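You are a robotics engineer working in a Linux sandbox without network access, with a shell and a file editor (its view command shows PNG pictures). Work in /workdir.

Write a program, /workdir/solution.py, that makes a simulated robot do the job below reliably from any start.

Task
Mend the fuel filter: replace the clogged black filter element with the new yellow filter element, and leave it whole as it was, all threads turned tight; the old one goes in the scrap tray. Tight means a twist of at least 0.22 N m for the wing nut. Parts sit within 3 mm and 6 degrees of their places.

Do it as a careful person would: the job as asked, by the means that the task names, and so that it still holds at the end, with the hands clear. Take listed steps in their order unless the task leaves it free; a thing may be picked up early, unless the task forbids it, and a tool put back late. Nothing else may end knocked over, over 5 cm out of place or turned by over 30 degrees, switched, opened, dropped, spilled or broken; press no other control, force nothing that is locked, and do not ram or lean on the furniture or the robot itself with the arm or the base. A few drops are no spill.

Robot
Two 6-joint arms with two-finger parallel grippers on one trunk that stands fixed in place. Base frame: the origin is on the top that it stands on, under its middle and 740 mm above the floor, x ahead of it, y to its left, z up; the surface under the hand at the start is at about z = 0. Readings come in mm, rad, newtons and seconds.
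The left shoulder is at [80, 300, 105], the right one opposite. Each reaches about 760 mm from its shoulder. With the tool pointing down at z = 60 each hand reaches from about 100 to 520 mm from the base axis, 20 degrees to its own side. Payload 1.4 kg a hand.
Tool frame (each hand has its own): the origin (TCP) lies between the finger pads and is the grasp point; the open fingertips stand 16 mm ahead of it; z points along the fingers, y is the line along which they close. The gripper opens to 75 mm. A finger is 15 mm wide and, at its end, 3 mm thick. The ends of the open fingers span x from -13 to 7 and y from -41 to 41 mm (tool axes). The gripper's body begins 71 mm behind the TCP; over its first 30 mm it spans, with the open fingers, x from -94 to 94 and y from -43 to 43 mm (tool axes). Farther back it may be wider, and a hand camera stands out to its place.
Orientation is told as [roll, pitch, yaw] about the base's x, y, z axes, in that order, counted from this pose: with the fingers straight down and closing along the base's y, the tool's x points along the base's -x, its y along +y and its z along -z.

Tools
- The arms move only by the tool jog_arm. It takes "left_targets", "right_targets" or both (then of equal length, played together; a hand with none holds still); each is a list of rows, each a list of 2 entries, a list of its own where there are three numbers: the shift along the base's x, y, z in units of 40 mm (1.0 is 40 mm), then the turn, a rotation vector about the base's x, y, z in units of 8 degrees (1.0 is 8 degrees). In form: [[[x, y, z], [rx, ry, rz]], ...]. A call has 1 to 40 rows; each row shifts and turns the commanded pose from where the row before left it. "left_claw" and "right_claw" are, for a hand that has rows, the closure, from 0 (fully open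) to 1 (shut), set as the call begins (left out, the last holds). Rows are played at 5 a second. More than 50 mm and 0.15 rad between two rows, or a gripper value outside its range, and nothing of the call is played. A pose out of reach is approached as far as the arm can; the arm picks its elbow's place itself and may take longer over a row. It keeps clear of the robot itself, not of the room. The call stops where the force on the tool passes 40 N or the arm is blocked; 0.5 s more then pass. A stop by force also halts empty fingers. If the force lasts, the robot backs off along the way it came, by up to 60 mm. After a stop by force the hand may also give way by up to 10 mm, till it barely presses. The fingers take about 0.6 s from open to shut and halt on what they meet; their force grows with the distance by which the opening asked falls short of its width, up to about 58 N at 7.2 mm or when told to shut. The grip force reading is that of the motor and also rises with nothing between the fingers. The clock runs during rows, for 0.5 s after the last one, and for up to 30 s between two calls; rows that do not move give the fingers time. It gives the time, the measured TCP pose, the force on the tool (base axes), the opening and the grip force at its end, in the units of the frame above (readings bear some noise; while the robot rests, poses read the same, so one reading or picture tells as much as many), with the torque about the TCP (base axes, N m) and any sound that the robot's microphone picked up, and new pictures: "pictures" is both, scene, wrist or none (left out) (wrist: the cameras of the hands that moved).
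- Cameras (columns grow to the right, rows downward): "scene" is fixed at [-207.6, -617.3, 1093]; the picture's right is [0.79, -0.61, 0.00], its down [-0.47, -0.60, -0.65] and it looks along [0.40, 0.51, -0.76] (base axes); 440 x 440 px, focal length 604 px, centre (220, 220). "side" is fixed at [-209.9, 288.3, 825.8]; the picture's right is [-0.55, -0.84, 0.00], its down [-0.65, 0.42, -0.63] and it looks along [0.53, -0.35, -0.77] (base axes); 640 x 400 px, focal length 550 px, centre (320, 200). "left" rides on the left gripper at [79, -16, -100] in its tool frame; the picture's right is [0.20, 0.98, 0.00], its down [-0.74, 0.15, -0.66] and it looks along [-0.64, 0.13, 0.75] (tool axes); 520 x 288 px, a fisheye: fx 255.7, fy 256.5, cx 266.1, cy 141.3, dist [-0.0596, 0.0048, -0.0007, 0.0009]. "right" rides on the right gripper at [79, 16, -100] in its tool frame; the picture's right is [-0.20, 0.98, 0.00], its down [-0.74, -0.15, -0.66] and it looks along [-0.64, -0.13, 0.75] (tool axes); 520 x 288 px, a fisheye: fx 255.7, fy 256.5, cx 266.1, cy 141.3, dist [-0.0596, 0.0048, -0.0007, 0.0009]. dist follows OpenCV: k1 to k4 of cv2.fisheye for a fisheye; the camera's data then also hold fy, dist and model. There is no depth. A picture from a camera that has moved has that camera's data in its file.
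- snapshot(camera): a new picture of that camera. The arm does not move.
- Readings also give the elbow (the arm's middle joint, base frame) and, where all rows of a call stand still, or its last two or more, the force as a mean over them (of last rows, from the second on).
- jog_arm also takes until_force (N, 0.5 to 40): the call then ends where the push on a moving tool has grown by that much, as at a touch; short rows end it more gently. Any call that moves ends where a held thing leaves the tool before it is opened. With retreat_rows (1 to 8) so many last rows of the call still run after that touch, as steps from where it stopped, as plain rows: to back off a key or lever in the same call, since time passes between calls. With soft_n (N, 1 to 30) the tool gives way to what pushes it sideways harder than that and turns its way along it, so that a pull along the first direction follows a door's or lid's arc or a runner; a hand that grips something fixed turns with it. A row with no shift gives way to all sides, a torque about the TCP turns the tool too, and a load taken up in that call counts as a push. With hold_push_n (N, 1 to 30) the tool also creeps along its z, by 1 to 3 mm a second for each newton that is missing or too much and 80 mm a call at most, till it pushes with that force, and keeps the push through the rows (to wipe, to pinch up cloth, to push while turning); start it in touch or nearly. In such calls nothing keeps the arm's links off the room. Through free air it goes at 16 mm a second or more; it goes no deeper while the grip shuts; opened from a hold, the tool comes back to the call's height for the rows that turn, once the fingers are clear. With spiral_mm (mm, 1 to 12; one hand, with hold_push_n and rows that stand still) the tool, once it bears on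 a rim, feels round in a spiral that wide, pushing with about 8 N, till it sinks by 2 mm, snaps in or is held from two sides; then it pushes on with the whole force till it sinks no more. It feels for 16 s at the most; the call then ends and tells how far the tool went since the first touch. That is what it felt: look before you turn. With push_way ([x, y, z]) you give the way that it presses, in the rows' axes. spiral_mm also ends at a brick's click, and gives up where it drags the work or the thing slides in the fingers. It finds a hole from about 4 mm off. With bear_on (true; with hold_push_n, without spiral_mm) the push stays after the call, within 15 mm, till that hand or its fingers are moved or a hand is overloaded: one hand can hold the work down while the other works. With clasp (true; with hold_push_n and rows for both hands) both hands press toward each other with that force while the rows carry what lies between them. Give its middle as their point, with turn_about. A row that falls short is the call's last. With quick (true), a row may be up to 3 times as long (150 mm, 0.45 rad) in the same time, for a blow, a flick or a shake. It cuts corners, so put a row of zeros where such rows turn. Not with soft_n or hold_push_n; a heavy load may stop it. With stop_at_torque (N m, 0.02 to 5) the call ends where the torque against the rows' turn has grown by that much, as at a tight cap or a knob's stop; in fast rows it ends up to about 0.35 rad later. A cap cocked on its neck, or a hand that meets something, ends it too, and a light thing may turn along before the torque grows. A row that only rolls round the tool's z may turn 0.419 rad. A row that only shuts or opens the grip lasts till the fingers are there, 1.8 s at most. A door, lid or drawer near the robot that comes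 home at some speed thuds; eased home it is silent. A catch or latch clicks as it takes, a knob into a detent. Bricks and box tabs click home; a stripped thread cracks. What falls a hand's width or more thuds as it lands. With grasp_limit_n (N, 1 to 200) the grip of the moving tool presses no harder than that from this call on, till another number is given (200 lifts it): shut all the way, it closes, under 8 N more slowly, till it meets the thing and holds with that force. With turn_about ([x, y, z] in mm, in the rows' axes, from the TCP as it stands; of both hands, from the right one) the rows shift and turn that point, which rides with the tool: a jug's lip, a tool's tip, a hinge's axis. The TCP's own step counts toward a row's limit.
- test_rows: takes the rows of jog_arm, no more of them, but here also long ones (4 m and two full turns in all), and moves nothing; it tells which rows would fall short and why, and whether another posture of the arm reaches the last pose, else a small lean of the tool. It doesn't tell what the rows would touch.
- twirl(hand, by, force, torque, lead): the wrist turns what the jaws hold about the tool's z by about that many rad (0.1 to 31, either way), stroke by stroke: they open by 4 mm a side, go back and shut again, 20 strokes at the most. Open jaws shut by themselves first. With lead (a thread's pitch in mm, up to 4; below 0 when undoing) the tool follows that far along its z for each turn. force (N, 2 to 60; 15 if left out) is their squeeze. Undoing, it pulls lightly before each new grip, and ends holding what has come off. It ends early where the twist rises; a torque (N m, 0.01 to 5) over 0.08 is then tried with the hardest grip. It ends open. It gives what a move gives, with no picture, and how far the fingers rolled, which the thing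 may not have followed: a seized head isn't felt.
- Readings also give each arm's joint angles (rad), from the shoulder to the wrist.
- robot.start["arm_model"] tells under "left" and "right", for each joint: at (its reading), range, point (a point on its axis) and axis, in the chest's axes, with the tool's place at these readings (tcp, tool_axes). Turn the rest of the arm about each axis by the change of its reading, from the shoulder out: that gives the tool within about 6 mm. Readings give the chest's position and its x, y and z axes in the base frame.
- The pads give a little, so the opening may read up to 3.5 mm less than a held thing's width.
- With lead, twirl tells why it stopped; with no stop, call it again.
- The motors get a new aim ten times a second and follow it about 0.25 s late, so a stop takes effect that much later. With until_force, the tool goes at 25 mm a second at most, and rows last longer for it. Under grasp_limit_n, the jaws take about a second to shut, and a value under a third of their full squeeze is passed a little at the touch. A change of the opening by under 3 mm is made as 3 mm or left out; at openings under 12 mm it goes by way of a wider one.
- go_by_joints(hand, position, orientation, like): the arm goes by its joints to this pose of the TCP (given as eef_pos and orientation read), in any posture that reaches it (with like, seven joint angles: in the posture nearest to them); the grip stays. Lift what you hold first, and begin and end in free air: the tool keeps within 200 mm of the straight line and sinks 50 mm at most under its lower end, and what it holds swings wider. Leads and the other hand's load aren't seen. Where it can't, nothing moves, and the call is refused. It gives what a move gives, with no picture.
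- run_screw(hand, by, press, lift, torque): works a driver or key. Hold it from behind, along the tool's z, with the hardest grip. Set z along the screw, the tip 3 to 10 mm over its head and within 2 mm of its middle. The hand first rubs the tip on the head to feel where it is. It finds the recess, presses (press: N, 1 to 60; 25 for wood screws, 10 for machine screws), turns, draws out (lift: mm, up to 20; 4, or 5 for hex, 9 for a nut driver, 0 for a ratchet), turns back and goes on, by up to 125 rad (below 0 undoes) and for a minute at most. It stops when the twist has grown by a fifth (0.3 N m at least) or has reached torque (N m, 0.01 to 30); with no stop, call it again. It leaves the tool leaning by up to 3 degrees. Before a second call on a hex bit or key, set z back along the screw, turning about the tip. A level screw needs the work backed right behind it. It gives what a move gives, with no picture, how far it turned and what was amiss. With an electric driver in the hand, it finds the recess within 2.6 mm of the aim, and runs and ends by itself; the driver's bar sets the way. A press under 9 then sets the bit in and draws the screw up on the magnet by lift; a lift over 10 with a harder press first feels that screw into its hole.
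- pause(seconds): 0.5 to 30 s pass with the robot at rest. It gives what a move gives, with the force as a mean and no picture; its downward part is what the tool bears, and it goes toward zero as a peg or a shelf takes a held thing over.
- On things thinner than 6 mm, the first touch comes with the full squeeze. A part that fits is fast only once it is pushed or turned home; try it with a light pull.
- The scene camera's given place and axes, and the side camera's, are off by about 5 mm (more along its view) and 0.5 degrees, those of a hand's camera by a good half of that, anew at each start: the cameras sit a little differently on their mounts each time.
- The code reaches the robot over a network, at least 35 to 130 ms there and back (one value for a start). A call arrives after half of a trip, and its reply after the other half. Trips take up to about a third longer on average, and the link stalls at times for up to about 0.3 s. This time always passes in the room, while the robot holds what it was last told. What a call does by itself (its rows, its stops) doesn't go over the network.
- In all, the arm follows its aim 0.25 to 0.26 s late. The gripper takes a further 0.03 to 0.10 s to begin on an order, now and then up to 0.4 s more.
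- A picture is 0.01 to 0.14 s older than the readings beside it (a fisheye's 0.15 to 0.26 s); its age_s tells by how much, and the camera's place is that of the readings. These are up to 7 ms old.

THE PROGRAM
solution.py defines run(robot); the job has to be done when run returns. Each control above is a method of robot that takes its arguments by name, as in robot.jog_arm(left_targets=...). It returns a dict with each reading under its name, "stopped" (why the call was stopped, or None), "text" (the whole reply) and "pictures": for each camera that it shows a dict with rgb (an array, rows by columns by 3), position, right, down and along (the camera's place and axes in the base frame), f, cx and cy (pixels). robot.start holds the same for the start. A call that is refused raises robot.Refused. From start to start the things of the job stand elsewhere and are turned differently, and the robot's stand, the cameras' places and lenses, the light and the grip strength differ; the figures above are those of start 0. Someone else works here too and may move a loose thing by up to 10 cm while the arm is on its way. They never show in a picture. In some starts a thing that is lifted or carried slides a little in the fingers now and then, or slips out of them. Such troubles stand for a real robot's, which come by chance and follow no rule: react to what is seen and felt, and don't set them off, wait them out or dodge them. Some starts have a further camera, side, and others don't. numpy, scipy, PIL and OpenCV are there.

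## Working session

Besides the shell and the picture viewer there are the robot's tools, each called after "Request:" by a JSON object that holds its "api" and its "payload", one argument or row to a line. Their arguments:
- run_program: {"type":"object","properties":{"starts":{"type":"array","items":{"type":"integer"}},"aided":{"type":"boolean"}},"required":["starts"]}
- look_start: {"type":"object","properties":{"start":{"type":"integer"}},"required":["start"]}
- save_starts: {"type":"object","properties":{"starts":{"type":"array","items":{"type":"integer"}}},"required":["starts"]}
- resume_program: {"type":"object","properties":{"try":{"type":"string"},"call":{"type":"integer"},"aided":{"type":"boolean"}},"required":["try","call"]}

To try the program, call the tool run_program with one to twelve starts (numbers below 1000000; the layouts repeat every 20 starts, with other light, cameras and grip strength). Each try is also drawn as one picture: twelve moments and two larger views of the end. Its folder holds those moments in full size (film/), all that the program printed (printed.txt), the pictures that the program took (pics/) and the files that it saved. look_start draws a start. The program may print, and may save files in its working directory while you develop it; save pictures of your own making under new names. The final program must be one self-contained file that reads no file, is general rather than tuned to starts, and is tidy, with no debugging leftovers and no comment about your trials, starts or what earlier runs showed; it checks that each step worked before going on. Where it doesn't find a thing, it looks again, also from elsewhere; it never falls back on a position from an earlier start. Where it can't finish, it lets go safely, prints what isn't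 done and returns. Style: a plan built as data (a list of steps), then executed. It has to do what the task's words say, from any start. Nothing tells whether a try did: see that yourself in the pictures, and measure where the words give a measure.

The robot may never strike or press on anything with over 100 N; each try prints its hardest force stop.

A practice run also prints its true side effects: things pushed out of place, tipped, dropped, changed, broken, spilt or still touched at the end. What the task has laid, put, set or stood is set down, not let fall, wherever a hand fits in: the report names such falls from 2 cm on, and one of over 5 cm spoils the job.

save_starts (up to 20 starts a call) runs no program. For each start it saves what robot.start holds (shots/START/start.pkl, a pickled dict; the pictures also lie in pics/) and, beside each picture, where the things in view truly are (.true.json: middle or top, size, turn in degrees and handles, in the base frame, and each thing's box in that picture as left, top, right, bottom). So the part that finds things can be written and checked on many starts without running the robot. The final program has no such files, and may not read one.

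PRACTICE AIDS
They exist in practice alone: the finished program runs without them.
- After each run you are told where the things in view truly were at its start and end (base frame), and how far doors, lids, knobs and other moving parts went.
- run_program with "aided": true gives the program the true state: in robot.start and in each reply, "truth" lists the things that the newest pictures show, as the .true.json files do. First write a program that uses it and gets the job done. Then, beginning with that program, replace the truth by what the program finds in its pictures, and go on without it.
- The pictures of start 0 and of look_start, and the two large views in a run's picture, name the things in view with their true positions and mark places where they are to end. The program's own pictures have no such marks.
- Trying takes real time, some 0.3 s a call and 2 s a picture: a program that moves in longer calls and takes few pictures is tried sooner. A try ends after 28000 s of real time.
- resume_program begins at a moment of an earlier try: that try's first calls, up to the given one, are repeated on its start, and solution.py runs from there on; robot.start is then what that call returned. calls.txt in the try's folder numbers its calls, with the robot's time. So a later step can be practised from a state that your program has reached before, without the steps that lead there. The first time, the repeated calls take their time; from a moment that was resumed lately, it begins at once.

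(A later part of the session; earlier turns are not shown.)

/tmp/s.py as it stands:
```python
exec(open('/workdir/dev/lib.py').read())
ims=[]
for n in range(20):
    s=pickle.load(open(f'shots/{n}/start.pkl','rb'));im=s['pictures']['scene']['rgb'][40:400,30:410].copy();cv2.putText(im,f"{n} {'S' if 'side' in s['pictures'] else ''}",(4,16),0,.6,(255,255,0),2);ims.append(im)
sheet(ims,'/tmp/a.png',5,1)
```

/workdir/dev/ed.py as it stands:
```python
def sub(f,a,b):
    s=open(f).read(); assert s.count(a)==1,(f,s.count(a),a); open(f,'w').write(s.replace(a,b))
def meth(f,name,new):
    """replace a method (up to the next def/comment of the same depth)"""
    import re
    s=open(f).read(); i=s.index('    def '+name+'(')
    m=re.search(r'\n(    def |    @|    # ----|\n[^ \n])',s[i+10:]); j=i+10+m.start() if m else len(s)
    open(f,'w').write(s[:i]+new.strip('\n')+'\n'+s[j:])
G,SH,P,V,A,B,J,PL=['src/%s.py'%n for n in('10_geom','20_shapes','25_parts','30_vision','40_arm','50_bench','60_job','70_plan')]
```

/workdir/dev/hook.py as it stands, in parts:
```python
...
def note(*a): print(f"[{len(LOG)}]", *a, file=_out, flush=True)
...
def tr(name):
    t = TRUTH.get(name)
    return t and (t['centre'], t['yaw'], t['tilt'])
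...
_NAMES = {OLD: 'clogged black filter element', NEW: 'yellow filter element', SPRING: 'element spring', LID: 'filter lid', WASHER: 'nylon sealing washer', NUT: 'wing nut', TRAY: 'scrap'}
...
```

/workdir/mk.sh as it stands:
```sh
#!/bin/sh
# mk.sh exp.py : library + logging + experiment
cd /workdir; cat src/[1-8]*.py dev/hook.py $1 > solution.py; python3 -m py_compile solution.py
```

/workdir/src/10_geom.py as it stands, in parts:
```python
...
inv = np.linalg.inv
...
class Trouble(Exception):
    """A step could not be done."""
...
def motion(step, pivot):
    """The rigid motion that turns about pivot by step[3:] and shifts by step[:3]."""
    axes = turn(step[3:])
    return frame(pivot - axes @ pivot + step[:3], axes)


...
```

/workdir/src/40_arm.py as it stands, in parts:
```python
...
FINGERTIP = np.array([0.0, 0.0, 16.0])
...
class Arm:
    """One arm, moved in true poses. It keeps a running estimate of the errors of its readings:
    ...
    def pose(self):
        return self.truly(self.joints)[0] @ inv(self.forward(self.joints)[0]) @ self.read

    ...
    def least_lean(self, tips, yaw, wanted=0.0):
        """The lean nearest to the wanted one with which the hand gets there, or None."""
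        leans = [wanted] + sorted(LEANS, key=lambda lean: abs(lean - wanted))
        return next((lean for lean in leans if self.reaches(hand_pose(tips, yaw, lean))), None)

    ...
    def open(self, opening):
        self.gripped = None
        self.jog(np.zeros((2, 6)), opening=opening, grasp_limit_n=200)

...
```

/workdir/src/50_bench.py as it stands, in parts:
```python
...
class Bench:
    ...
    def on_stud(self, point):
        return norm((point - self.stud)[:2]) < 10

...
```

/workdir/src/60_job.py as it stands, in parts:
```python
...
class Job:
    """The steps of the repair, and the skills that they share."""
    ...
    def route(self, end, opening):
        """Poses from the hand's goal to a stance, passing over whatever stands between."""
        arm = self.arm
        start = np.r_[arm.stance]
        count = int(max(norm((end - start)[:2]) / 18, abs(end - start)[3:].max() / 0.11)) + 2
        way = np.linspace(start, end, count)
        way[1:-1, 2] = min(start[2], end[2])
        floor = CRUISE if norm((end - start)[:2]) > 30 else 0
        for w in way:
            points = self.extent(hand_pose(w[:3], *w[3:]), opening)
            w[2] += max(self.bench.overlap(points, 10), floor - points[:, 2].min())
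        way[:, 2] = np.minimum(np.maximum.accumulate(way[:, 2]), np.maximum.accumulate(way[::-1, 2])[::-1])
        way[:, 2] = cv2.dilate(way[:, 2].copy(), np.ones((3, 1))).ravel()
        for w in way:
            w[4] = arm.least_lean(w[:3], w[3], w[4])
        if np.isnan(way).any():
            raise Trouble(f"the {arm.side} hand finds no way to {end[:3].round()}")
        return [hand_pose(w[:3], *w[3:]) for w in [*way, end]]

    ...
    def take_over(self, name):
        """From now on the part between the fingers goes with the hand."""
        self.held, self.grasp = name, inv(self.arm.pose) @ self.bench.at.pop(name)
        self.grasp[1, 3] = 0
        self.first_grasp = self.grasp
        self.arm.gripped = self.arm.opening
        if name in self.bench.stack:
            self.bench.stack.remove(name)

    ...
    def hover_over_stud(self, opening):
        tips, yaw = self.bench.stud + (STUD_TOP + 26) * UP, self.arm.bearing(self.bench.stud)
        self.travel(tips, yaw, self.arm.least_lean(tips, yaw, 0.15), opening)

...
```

```bash
cd /workdir && python3 - <<'E'
exec(open('dev/ed.py').read())
sub(J,'''        for w in way:
            w[4] = arm.least_lean(w[:3], w[3], w[4])
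        if np.isnan(way).any():
            raise Trouble(f"the {arm.side} hand finds no way to {end[:3].round()}")
''','''        for w in way:
            w[4] = arm.least_lean(w[:3], w[3], w[4]) or w[4]
''')
sub(J,'self.arm.least_lean(tips, yaw, 0.15), opening','self.arm.least_lean(tips, yaw, 0.15) or 0.15, opening')
sub(J,'''        """From now on the part between the fingers goes with the hand."""
        self.held, self.grasp = name, inv(self.arm.pose) @ self.bench.at.pop(name)
        self.grasp[1, 3] = 0
        self.first_grasp = self.grasp
''','''        """From now on the part goes with the hand. The pads have centred and squared it."""
        grasp = inv(self.arm.pose) @ self.bench.at.pop(name)
        grasp = motion(np.r_[0, 0, 0, np.cross(grasp[:3, 2], grasp[:3, 2] * [1, 0, 1])], FINGERTIP) @ grasp
        grasp[1, 3] = 0
        self.held, self.grasp, self.first_grasp = name, grasp, grasp
''')
E
cat > dev/e7.py <<'E'
# the test rig lets parts go on purpose, to practise finding them again
_rng=np.random.default_rng();_todo={}
_co=Job.carry_over;_jog=Arm.jog
def _co2(self,place):
    key=(self.held,bool(self.bench.on_stud(place)))
    if key not in _todo:
        _todo[key]=1
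        if _rng.random()<CHANCE: self.arm.drop=self
    _co(self,place)
def _jog2(self,steps,opening=None,**kw):
    job=getattr(self,'drop',None)
    if job and len(steps)>4:
        self.drop=None;k=int(_rng.integers(1,len(steps)-2));g=self.gripped
        _jog(self,steps[:k]);self.gripped=None
        note('DROP',job.held,(self.pose@job.grasp)[:3,3]-job.bench.stud)
        _jog(self,steps[k:k+1],opening=min(g+12,75));self.gripped=g
        try: _jog(self,np.zeros((2,6)),opening=0)
        finally:
            self.robot.snapshot(camera='scene');self.robot.snapshot(camera='side');note('LANDED',tr(_NAMES[job.held]))
    return _jog(self,steps,opening,**kw)
Job.carry_over=_co2;Arm.jog=_jog2
CHANCE=.6
print=lambda *a:note('PRINT',*a)
E
./mk.sh dev/e7.py
```

```text
(no output)
```

Request:
{"api": "run_program", "payload": {
  "starts": [11,0,2,4],
  "aided": true
}}

```text
start 11: the program crashed; ended at 0 s after 0 calls; force stops 0; side effects: none; picture: runs/020_start11/film.png
truly, at the start (base frame, mm): yellow filter element middle [284.0, 160.0, 25.0], turned -119.0 degrees; filter lid middle [290.0, -50.0, 73.0], turned -88.0 degrees; nylon sealing washer middle [290.0, -50.0, 105.0], turned -88.0 degrees; wing nut middle [290.0, -50.0, 120.0], turned -88.0 degrees; scrap top [382.0, -183.0, 4.0], turned -76.0 degrees; pump barrel middle [376.0, -315.0, 36.0], turned -88.0 degrees; pump barrel middle [331.0, -316.0, 36.0], turned -88.0 degrees; delivery valve middle [377.0, -371.0, 23.0], turned -88.0 degrees; pump barrel middle [286.0, -317.0, 36.0], turned -88.0 degrees; delivery valve middle [332.0, -372.0, 23.0], turned -88.0 degrees; parts board middle [310.0, -395.0, 22.0], turned -88.0 degrees; copper washer middle [379.0, -423.0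, 21.0], turned -88.0 degrees; scrap tray middle [382.0, -183.0, 15.0], turned -76.0 degrees; delivery valve middle [287.0, -373.0, 23.0], turned -88.0 degrees; copper washer middle [334.0, -424.0, 21.0], turned -88.0 degrees; pump barrel middle [241.0, -319.0, 36.0], turned -88.0 degrees
truly, at the end (base frame, mm): yellow filter element middle [284.0, 160.0, 25.0], turned -119.0 degrees; filter lid middle [290.0, -50.0, 73.0], turned -88.0 degrees; nylon sealing washer middle [290.0, -50.0, 105.0], turned -88.0 degrees; wing nut middle [290.0, -50.0, 120.0], turned -88.0 degrees; scrap top [382.0, -183.0, 4.0], turned -76.0 degrees; pump barrel middle [376.0, -315.0, 36.0], turned -88.0 degrees; pump barrel middle [331.0, -316.0, 36.0], turned -88.0 degrees; delivery valve middle [377.0, -371.0, 23.0], turned -88.0 degrees; pump barrel middle [286.0, -317.0, 36.0], turned -88.0 degrees; delivery valve middle [332.0, -372.0, 23.0], turned -88.0 degrees; parts board middle [310.0, -395.0, 22.0], turned -88.0 degrees; copper washer middle [379.0, -423.0, 21.0], turned -88.0 degrees; scrap tray middle [382.0, -183.0, 15.0], turned -76.0 degrees; delivery valve middle [287.0, -373.0, 23.0], turned -88.0 degrees; copper washer middle [334.0, -424.0, 21.0], turned -88.0 degrees; pump barrel middle [241.0, -319.0, 36.0], turned -88.0 degrees
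Traceback (most recent call last):
  File "solution.py", line 1584, in run
    try: main(Spy(robot))
         ~~~~^^^^^^^^^^^^
  File "solution.py", line 1527, in run
    note('STEP', step.words)  #D
    ~~~~^^^^^^^^^^^^^^^^^^^^
  File "solution.py", line 1540, in note
    def note(*a): print(f"[{len(LOG)}]", *a, file=_out, flush=True)
                  ~~~~~^^^^^^^^^^^^^^^^^^^^^^^^^^^^^^^^^^^^^^^^^^^^
TypeError: <lambda>() got an unexpected keyword argument 'file'

During handling of the above exception, another exception occurred:

Traceback (most recent call last):
  File "solution.py", line 1585, in run
    except Exception: note(_tb.format_exc()); print(_tb.format_exc()[-150:])
                      ~~~~^^^^^^^^^^^^^^^^^^
  File "solution.py", line 1540, in note
    def note(*a): print(f"[{len(LOG)}]", *a, file=_out, flush=True)
                  ~~~~~^^^^^^^^^^^^^^^^^^^^^^^^^^^^^^^^^^^^^^^^^^^^
TypeError: <lambda>() got an unexpected keyword argument 'file'

During handling of the above exception, another exception occurred:

Traceback (most recent call last):
  File "solution.py", line 1586, in run
    finally: note('cpu', _tm.process_time() - t0); _save(robot)
             ~~~~^^^^^^^^^^^^^^^^^^^^^^^^^^^^^^^^
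  File "solution.py", line 1540, in note
    def note(*a): print(f"[{len(LOG)}]", *a, file=_out, flush=True)
                  ~~~~~^^^^^^^^^^^^^^^^^^^^^^^^^^^^^^^^^^^^^^^^^^^^
TypeError: <lambda>() got an unexpected keyword argument 'file'

start 0: the program crashed; ended at 0 s after 0 calls; force stops 0; side effects: none; picture: runs/020_start0/film.png
truly, at the start (base frame, mm): yellow filter element middle [287.0, 200.0, 25.0], turned -48.0 degrees; filter lid middle [248.0, 41.0, 73.0], turned -87.0 degrees; nylon sealing washer middle [248.0, 41.0, 105.0], turned -87.0 degrees; wing nut middle [248.0, 41.0, 120.0], turned -87.0 degrees; scrap top [290.0, -111.0, 4.0], turned -75.0 degrees; delivery valve middle [340.0, -279.0, 23.0], turned -87.0 degrees; copper washer middle [342.0, -330.0, 21.0], turned -87.0 degrees; pump barrel middle [337.0, -223.0, 36.0], turned -87.0 degrees; valve spring middle [344.0, -380.0, 22.0], turned -87.0 degrees; delivery valve middle [295.0, -281.0, 23.0], turned -87.0 degrees; copper washer middle [297.0, -333.0, 21.0], turned -87.0 degrees; pump barrel middle [292.0, -225.0, 36.0], turned -87.0 degrees; valve spring middle [300.0, -382.0, 22.0], turned -87.0 degrees; parts board middle [273.0, -304.0, 22.0], turned -87.0 degrees; delivery valve middle [250.0, -283.0, 23.0], turned -87.0 degrees; copper washer middle [252.0, -335.0, 21.0], turned -87.0 degrees
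truly, at the end (base frame, mm): yellow filter element middle [287.0, 200.0, 25.0], turned -48.0 degrees; filter lid middle [248.0, 41.0, 73.0], turned -87.0 degrees; nylon sealing washer middle [248.0, 41.0, 105.0], turned -87.0 degrees; wing nut middle [248.0, 41.0, 120.0], turned -87.0 degrees; scrap top [290.0, -111.0, 4.0], turned -75.0 degrees; delivery valve middle [340.0, -279.0, 23.0], turned -87.0 degrees; copper washer middle [342.0, -330.0, 21.0], turned -87.0 degrees; pump barrel middle [337.0, -223.0, 36.0], turned -87.0 degrees; valve spring middle [344.0, -380.0, 22.0], turned -87.0 degrees; delivery valve middle [295.0, -281.0, 23.0], turned -87.0 degrees; copper washer middle [297.0, -333.0, 21.0], turned -87.0 degrees; pump barrel middle [292.0, -225.0, 36.0], turned -87.0 degrees; valve spring middle [300.0, -382.0, 22.0], turned -87.0 degrees; parts board middle [273.0, -304.0, 22.0], turned -87.0 degrees; delivery valve middle [250.0, -283.0, 23.0], turned -87.0 degrees; copper washer middle [252.0, -335.0, 21.0], turned -87.0 degrees
Traceback (most recent call last):
  File "solution.py", line 1584, in run
    try: main(Spy(robot))
         ~~~~^^^^^^^^^^^^
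  File "solution.py", line 1527, in run
    note('STEP', step.words)  #D
    ~~~~^^^^^^^^^^^^^^^^^^^^
  File "solution.py", line 1540, in note
    def note(*a): print(f"[{len(LOG)}]", *a, file=_out, flush=True)
                  ~~~~~^^^^^^^^^^^^^^^^^^^^^^^^^^^^^^^^^^^^^^^^^^^^
TypeError: <lambda>() got an unexpected keyword argument 'file'

During handling of the above exception, another exception occurred:

Traceback (most recent call last):
  File "solution.py", line 1585, in run
    except Exception: note(_tb.format_exc()); print(_tb.format_exc()[-150:])
                      ~~~~^^^^^^^^^^^^^^^^^^
  File "solution.py", line 1540, in note
    def note(*a): print(f"[{len(LOG)}]", *a, file=_out, flush=True)
                  ~~~~~^^^^^^^^^^^^^^^^^^^^^^^^^^^^^^^^^^^^^^^^^^^^
TypeError: <lambda>() got an unexpected keyword argument 'file'

During handling of the above exception, another exception occurred:

Traceback (most recent call last):
  File "solution.py", line 1586, in run
    finally: note('cpu', _tm.process_time() - t0); _save(robot)
             ~~~~^^^^^^^^^^^^^^^^^^^^^^^^^^^^^^^^
  File "solution.py", line 1540, in note
    def note(*a): print(f"[{len(LOG)}]", *a, file=_out, flush=True)
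                  ~~~~~^^^^^^^^^^^^^^^^^^^^^^^^^^^^^^^^^^^^^^^^^^^^
TypeError: <lambda>() got an unexpected keyword argument 'file'

start 2: the program crashed; ended at 0 s after 0 calls; force stops 0; side effects: none; picture: runs/020_start2/film.png
truly, at the start (base frame, mm): yellow filter element middle [165.0, 116.0, 25.0], turned 23.0 degrees; filter lid middle [248.0, -26.0, 73.0], turned -86.0 degrees; nylon sealing washer middle [248.0, -26.0, 105.0], turned -86.0 degrees; wing nut middle [248.0, -26.0, 120.0], turned -86.0 degrees; scrap top [231.0, -180.0, 4.0], turned -74.0 degrees; pump barrel middle [345.0, -286.0, 36.0], turned -86.0 degrees; delivery valve middle [349.0, -342.0, 23.0], turned -86.0 degrees; pump barrel middle [300.0, -290.0, 36.0], turned -86.0 degrees; delivery valve middle [304.0, -345.0, 23.0], turned -86.0 degrees; copper washer middle [352.0, -394.0, 21.0], turned -86.0 degrees; pump barrel middle [255.0, -293.0, 36.0], turned -86.0 degrees; parts board middle [283.0, -369.0, 22.0], turned -86.0 degrees; copper washer middle [307.0, -397.0, 21.0], turned -86.0 degrees; delivery valve middle [259.0, -349.0, 23.0], turned -86.0 degrees; valve spring middle [356.0, -444.0, 22.0], turned -86.0 degrees; copper washer middle [263.0, -401.0, 21.0], turned -86.0 degrees
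truly, at the end (base frame, mm): yellow filter element middle [165.0, 116.0, 25.0], turned 23.0 degrees; filter lid middle [248.0, -26.0, 73.0], turned -86.0 degrees; nylon sealing washer middle [248.0, -26.0, 105.0], turned -86.0 degrees; wing nut middle [248.0, -26.0, 120.0], turned -86.0 degrees; scrap top [231.0, -180.0, 4.0], turned -74.0 degrees; pump barrel middle [345.0, -286.0, 36.0], turned -86.0 degrees; delivery valve middle [349.0, -342.0, 23.0], turned -86.0 degrees; pump barrel middle [300.0, -290.0, 36.0], turned -86.0 degrees; delivery valve middle [304.0, -345.0, 23.0], turned -86.0 degrees; copper washer middle [352.0, -394.0, 21.0], turned -86.0 degrees; pump barrel middle [255.0, -293.0, 36.0], turned -86.0 degrees; parts board middle [283.0, -369.0, 22.0], turned -86.0 degrees; copper washer middle [307.0, -397.0, 21.0], turned -86.0 degrees; delivery valve middle [259.0, -349.0, 23.0], turned -86.0 degrees; valve spring middle [356.0, -444.0, 22.0], turned -86.0 degrees; copper washer middle [263.0, -401.0, 21.0], turned -86.0 degrees
Traceback (most recent call last):
  File "solution.py", line 1584, in run
    try: main(Spy(robot))
         ~~~~^^^^^^^^^^^^
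  File "solution.py", line 1527, in run
    note('STEP', step.words)  #D
    ~~~~^^^^^^^^^^^^^^^^^^^^
  File "solution.py", line 1540, in note
    def note(*a): print(f"[{len(LOG)}]", *a, file=_out, flush=True)
                  ~~~~~^^^^^^^^^^^^^^^^^^^^^^^^^^^^^^^^^^^^^^^^^^^^
TypeError: <lambda>() got an unexpected keyword argument 'file'

During handling of the above exception, another exception occurred:

Traceback (most recent call last):
  File "solution.py", line 1585, in run
    except Exception: note(_tb.format_exc()); print(_tb.format_exc()[-150:])
                      ~~~~^^^^^^^^^^^^^^^^^^
  File "solution.py", line 1540, in note
    def note(*a): print(f"[{len(LOG)}]", *a, file=_out, flush=True)
                  ~~~~~^^^^^^^^^^^^^^^^^^^^^^^^^^^^^^^^^^^^^^^^^^^^
TypeError: <lambda>() got an unexpected keyword argument 'file'

During handling of the above exception, another exception occurred:

Traceback (most recent call last):
  File "solution.py", line 1586, in run
    finally: note('cpu', _tm.process_time() - t0); _save(robot)
             ~~~~^^^^^^^^^^^^^^^^^^^^^^^^^^^^^^^^
  File "solution.py", line 1540, in note
    def note(*a): print(f"[{len(LOG)}]", *a, file=_out, flush=True)
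                  ~~~~~^^^^^^^^^^^^^^^^^^^^^^^^^^^^^^^^^^^^^^^^^^^^
TypeError: <lambda>() got an unexpected keyword argument 'file'

start 4: the program crashed; ended at 0 s after 0 calls; force stops 0; side effects: none; picture: runs/020_start4/film.png
truly, at the start (base frame, mm): yellow filter element middle [110.0, 72.0, 25.0], turned 169.0 degrees; filter lid middle [245.0, -82.0, 73.0], turned -83.0 degrees; nylon sealing washer middle [245.0, -82.0, 105.0], turned -83.0 degrees; wing nut middle [245.0, -82.0, 120.0], turned -83.0 degrees; scrap top [244.0, -248.0, 4.0], turned -81.0 degrees; pump barrel middle [353.0, -339.0, 36.0], turned -83.0 degrees; pump barrel middle [308.0, -344.0, 36.0], turned -83.0 degrees; delivery valve middle [359.0, -394.0, 23.0], turned -83.0 degrees; pump barrel middle [263.0, -349.0, 36.0], turned -83.0 degrees; delivery valve middle [314.0, -399.0, 23.0], turned -83.0 degrees; copper washer middle [365.0, -446.0, 21.0], turned -83.0 degrees; parts board middle [295.0, -424.0, 22.0], turned -83.0 degrees; scrap tray middle [244.0, -248.0, 15.0], turned -81.0 degrees; delivery valve middle [270.0, -405.0, 23.0], turned -83.0 degrees; copper washer middle [320.0, -451.0, 21.0], turned -83.0 degrees; pump barrel middle [219.0, -354.0, 36.0], turned -83.0 degrees
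truly, at the end (base frame, mm): yellow filter element middle [110.0, 72.0, 25.0], turned 169.0 degrees; filter lid middle [245.0, -82.0, 73.0], turned -83.0 degrees; nylon sealing washer middle [245.0, -82.0, 105.0], turned -83.0 degrees; wing nut middle [245.0, -82.0, 120.0], turned -83.0 degrees; scrap top [244.0, -248.0, 4.0], turned -81.0 degrees; pump barrel middle [353.0, -339.0, 36.0], turned -83.0 degrees; pump barrel middle [308.0, -344.0, 36.0], turned -83.0 degrees; delivery valve middle [359.0, -394.0, 23.0], turned -83.0 degrees; pump barrel middle [263.0, -349.0, 36.0], turned -83.0 degrees; delivery valve middle [314.0, -399.0, 23.0], turned -83.0 degrees; copper washer middle [365.0, -446.0, 21.0], turned -83.0 degrees; parts board middle [295.0, -424.0, 22.0], turned -83.0 degrees; scrap tray middle [244.0, -248.0, 15.0], turned -81.0 degrees; delivery valve middle [270.0, -405.0, 23.0], turned -83.0 degrees; copper washer middle [320.0, -451.0, 21.0], turned -83.0 degrees; pump barrel middle [219.0, -354.0, 36.0], turned -83.0 degrees
Traceback (most recent call last):
  File "solution.py", line 1584, in run
    try: main(Spy(robot))
         ~~~~^^^^^^^^^^^^
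  File "solution.py", line 1527, in run
    note('STEP', step.words)  #D
    ~~~~^^^^^^^^^^^^^^^^^^^^
  File "solution.py", line 1540, in note
    def note(*a): print(f"[{len(LOG)}]", *a, file=_out, flush=True)
                  ~~~~~^^^^^^^^^^^^^^^^^^^^^^^^^^^^^^^^^^^^^^^^^^^^
TypeError: <lambda>() got an unexpected keyword argument 'file'

During handling of the above exception, another exception occurred:

Traceback (most recent call last):
  File "solution.py", line 1585, in run
    except Exception: note(_tb.format_exc()); print(_tb.format_exc()[-150:])
                      ~~~~^^^^^^^^^^^^^^^^^^
  File "solution.py", line 1540, in note
    def note(*a): print(f"[{len(LOG)}]", *a, file=_out, flush=True)
                  ~~~~~^^^^^^^^^^^^^^^^^^^^^^^^^^^^^^^^^^^^^^^^^^^^
TypeError: <lambda>() got an unexpected keyword argument 'file'

During handling of the above exception, another exception occurred:

Traceback (most recent call last):
  File "solution.py", line 1586, in run
    finally: note('cpu', _tm.process_time() - t0); _save(robot)
             ~~~~^^^^^^^^^^^^^^^^^^^^^^^^^^^^^^^^
  File "solution.py", line 1540, in note
    def note(*a): print(f"[{len(LOG)}]", *a, file=_out, flush=True)
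                  ~~~~~^^^^^^^^^^^^^^^^^^^^^^^^^^^^^^^^^^^^^^^^^^^^
TypeError: <lambda>() got an unexpected keyword argument 'file'
```

```bash
cd /workdir; for s in 11 0 2 4; do echo == $s; grep -E "DROP|LANDED|TROUBLE|locate|Done|Error" runs/020_start$s/out.txt | grep -v "slipped out" | tail -n +3 | sed 's/  */ /g' | cut -c1-90 | head -24; done
```

```text
== 11
== 0
== 2
== 4
```

```bash
cd /workdir && ls && ls src dev && cat dev/e7.py && cat mk.sh final.sh dev/hook.py && wc -l src/*
```

```text
__pycache__
dev
dump.py
final.sh
kin.py
mk.sh
pics
runs
shots
solution.py
src
src_v1
start0
dev:
ba.pkl
base0.py
e1.py
e2.py
e3.py
e4.py
e5.py
e6.py
e7.py
ed.py
hook.py
lib.py
mount.pkl
nut0.pkl
o.sh
ov.py
samples.pkl
sheet.py
t1.py
t10.py
t11.py
t12.py
t13.py
t14.py
t15.py
t2.py
t3.py
t4.py
t5.py
t6.py
t7.py
t8.py
t9.py
v0.py
v1.py

src:
10_geom.py
20_shapes.py
25_parts.py
30_vision.py
40_arm.py
50_bench.py
60_job.py
70_plan.py
# the test rig lets parts go on purpose, to practise finding them again
_rng=np.random.default_rng();_todo={}
_co=Job.carry_over;_jog=Arm.jog
def _co2(self,place):
    key=(self.held,bool(self.bench.on_stud(place)))
    if key not in _todo:
        _todo[key]=1
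        if _rng.random()<CHANCE: self.arm.drop=self
    _co(self,place)
def _jog2(self,steps,opening=None,**kw):
    job=getattr(self,'drop',None)
    if job and len(steps)>4:
        self.drop=None;k=int(_rng.integers(1,len(steps)-2));g=self.gripped
        _jog(self,steps[:k]);self.gripped=None
        note('DROP',job.held,(self.pose@job.grasp)[:3,3]-job.bench.stud)
        _jog(self,steps[k:k+1],opening=min(g+12,75));self.gripped=g
        try: _jog(self,np.zeros((2,6)),opening=0)
        finally:
            self.robot.snapshot(camera='scene');self.robot.snapshot(camera='side');note('LANDED',tr(_NAMES[job.held]))
    return _jog(self,steps,opening,**kw)
Job.carry_over=_co2;Arm.jog=_jog2
CHANCE=.6
print=lambda *a:note('PRINT',*a)
#!/bin/sh
# mk.sh exp.py : library + logging + experiment
cd /workdir; cat src/[1-8]*.py dev/hook.py $1 > solution.py; python3 -m py_compile solution.py
#!/bin/sh
cd /workdir; cat src/[1-8]*.py | grep -v '#D$' > solution.py; python3 -m py_compile solution.py

# ---- development logging
import pickle as _pk, traceback as _tb, time as _tm
np.set_printoptions(precision=2, suppress=True, linewidth=200)
_out = open("out.txt", "w"); LOG = []; FITS = []; TRUTH = {}
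def note(*a): print(f"[{len(LOG)}]", *a, file=_out, flush=True)
class Spy:
    def __init__(s, robot):
        s.r = robot; s.start = robot.start; s.Refused = robot.Refused
        TRUTH.update({t['name']: t for t in robot.start.get('truth', [])})
        if 'filter lid' in TRUTH and not _F0: _F0.append(TRUTH['filter lid'])
    def __getattr__(s, k):
        def call(**kw):
            r = getattr(s.r, k)(**kw)
            TRUTH.update({t['name']: dict(t, call=len(LOG) + 1) for t in r.get('truth', []) if r['pictures']})
            for p in r['pictures'].values(): p['call'] = len(LOG)
            LOG.append((k, kw, r))
            extra = [l for l in r['text'].split('\n') if not l.startswith(('left_', 'right_', 'chest', 'clock', 'left joints', 'right joints'))]
            if extra and k != 'snapshot' and 'every row' not in extra[0]: note('   >>', str(extra)[:330])
            return r
        return call
_fit = View.fit
def _fit_logged(self, shape, pose, prior, pivot=None, screens=(), **kw):
    f = _fit(self, shape, pose, prior, pivot, screens, **kw)
    name = next((n for n, k in KINDS.items() if k.shape is shape), 'base' if len(shape) > 8 else 'other')
    FITS.append(dict(call=self.lens.get('call'), fish=self.fisheye, size=self.rgb.shape, name=name, hand=self.screens[0][1] if self.screens else None, cam=self.pose.copy(), pose0=pose, prior=prior, pivot=pivot, pose=f.pose, score=f.score, count=f.count,
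                     px=self.outline(shape, f.pose, screens)[1].astype(np.float32)))
    return f
View.fit = _fit_logged
def tr(name):
    t = TRUTH.get(name)
    return t and (t['centre'], t['yaw'], t['tilt'])
def dg(s): return np.r_[s[:3], s[3:] / DEG]
_NAMES = {OLD: 'clogged black filter element', NEW: 'yellow filter element', SPRING: 'element spring', LID: 'filter lid', WASHER: 'nylon sealing washer', NUT: 'wing nut', TRAY: 'scrap'}
_F0 = []
def off(job, name, pose):
    """estimate minus truth, in the true frame"""
    t = TRUTH.get(_NAMES[name])
    if not t or not _F0: return ''
    F = upright([*_F0[0]['centre'][:2], 0], yaw_of(job.bench.base) + wrapped(_F0[0]['yaw'] * DEG - yaw_of(job.bench.base), np.pi))
    c = carry(F @ inv(job.bench.base) @ pose, (KINDS[name].height / 2 if name != TRAY else 4) * UP)
    return 'err %s tilt %.0f/%s%s' % ((c - (t.get('centre') or t['top'])).round(1), tilt_of(pose) / DEG, t.get('tilt'), '' if t.get('call') == len(LOG) else ' (old)')
def _save(robot):
    for k, kw, r in LOG:
        for p in r['pictures'].values(): p['rgb'] = cv2.imencode('.png', p['rgb'])[1]
    _pk.dump(dict(start=robot.start, log=LOG, fits=FITS), open('log.pkl', 'wb'))
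main = run
def run(robot):
    t0 = _tm.process_time()
    try: main(Spy(robot))
    except Exception: note(_tb.format_exc()); print(_tb.format_exc()[-150:])
    finally: note('cpu', _tm.process_time() - t0); _save(robot)
   80 src/10_geom.py
  136 src/20_shapes.py
   51 src/25_parts.py
  219 src/30_vision.py
  246 src/40_arm.py
   83 src/50_bench.py
  673 src/60_job.py
   46 src/70_plan.py
 1534 total
```

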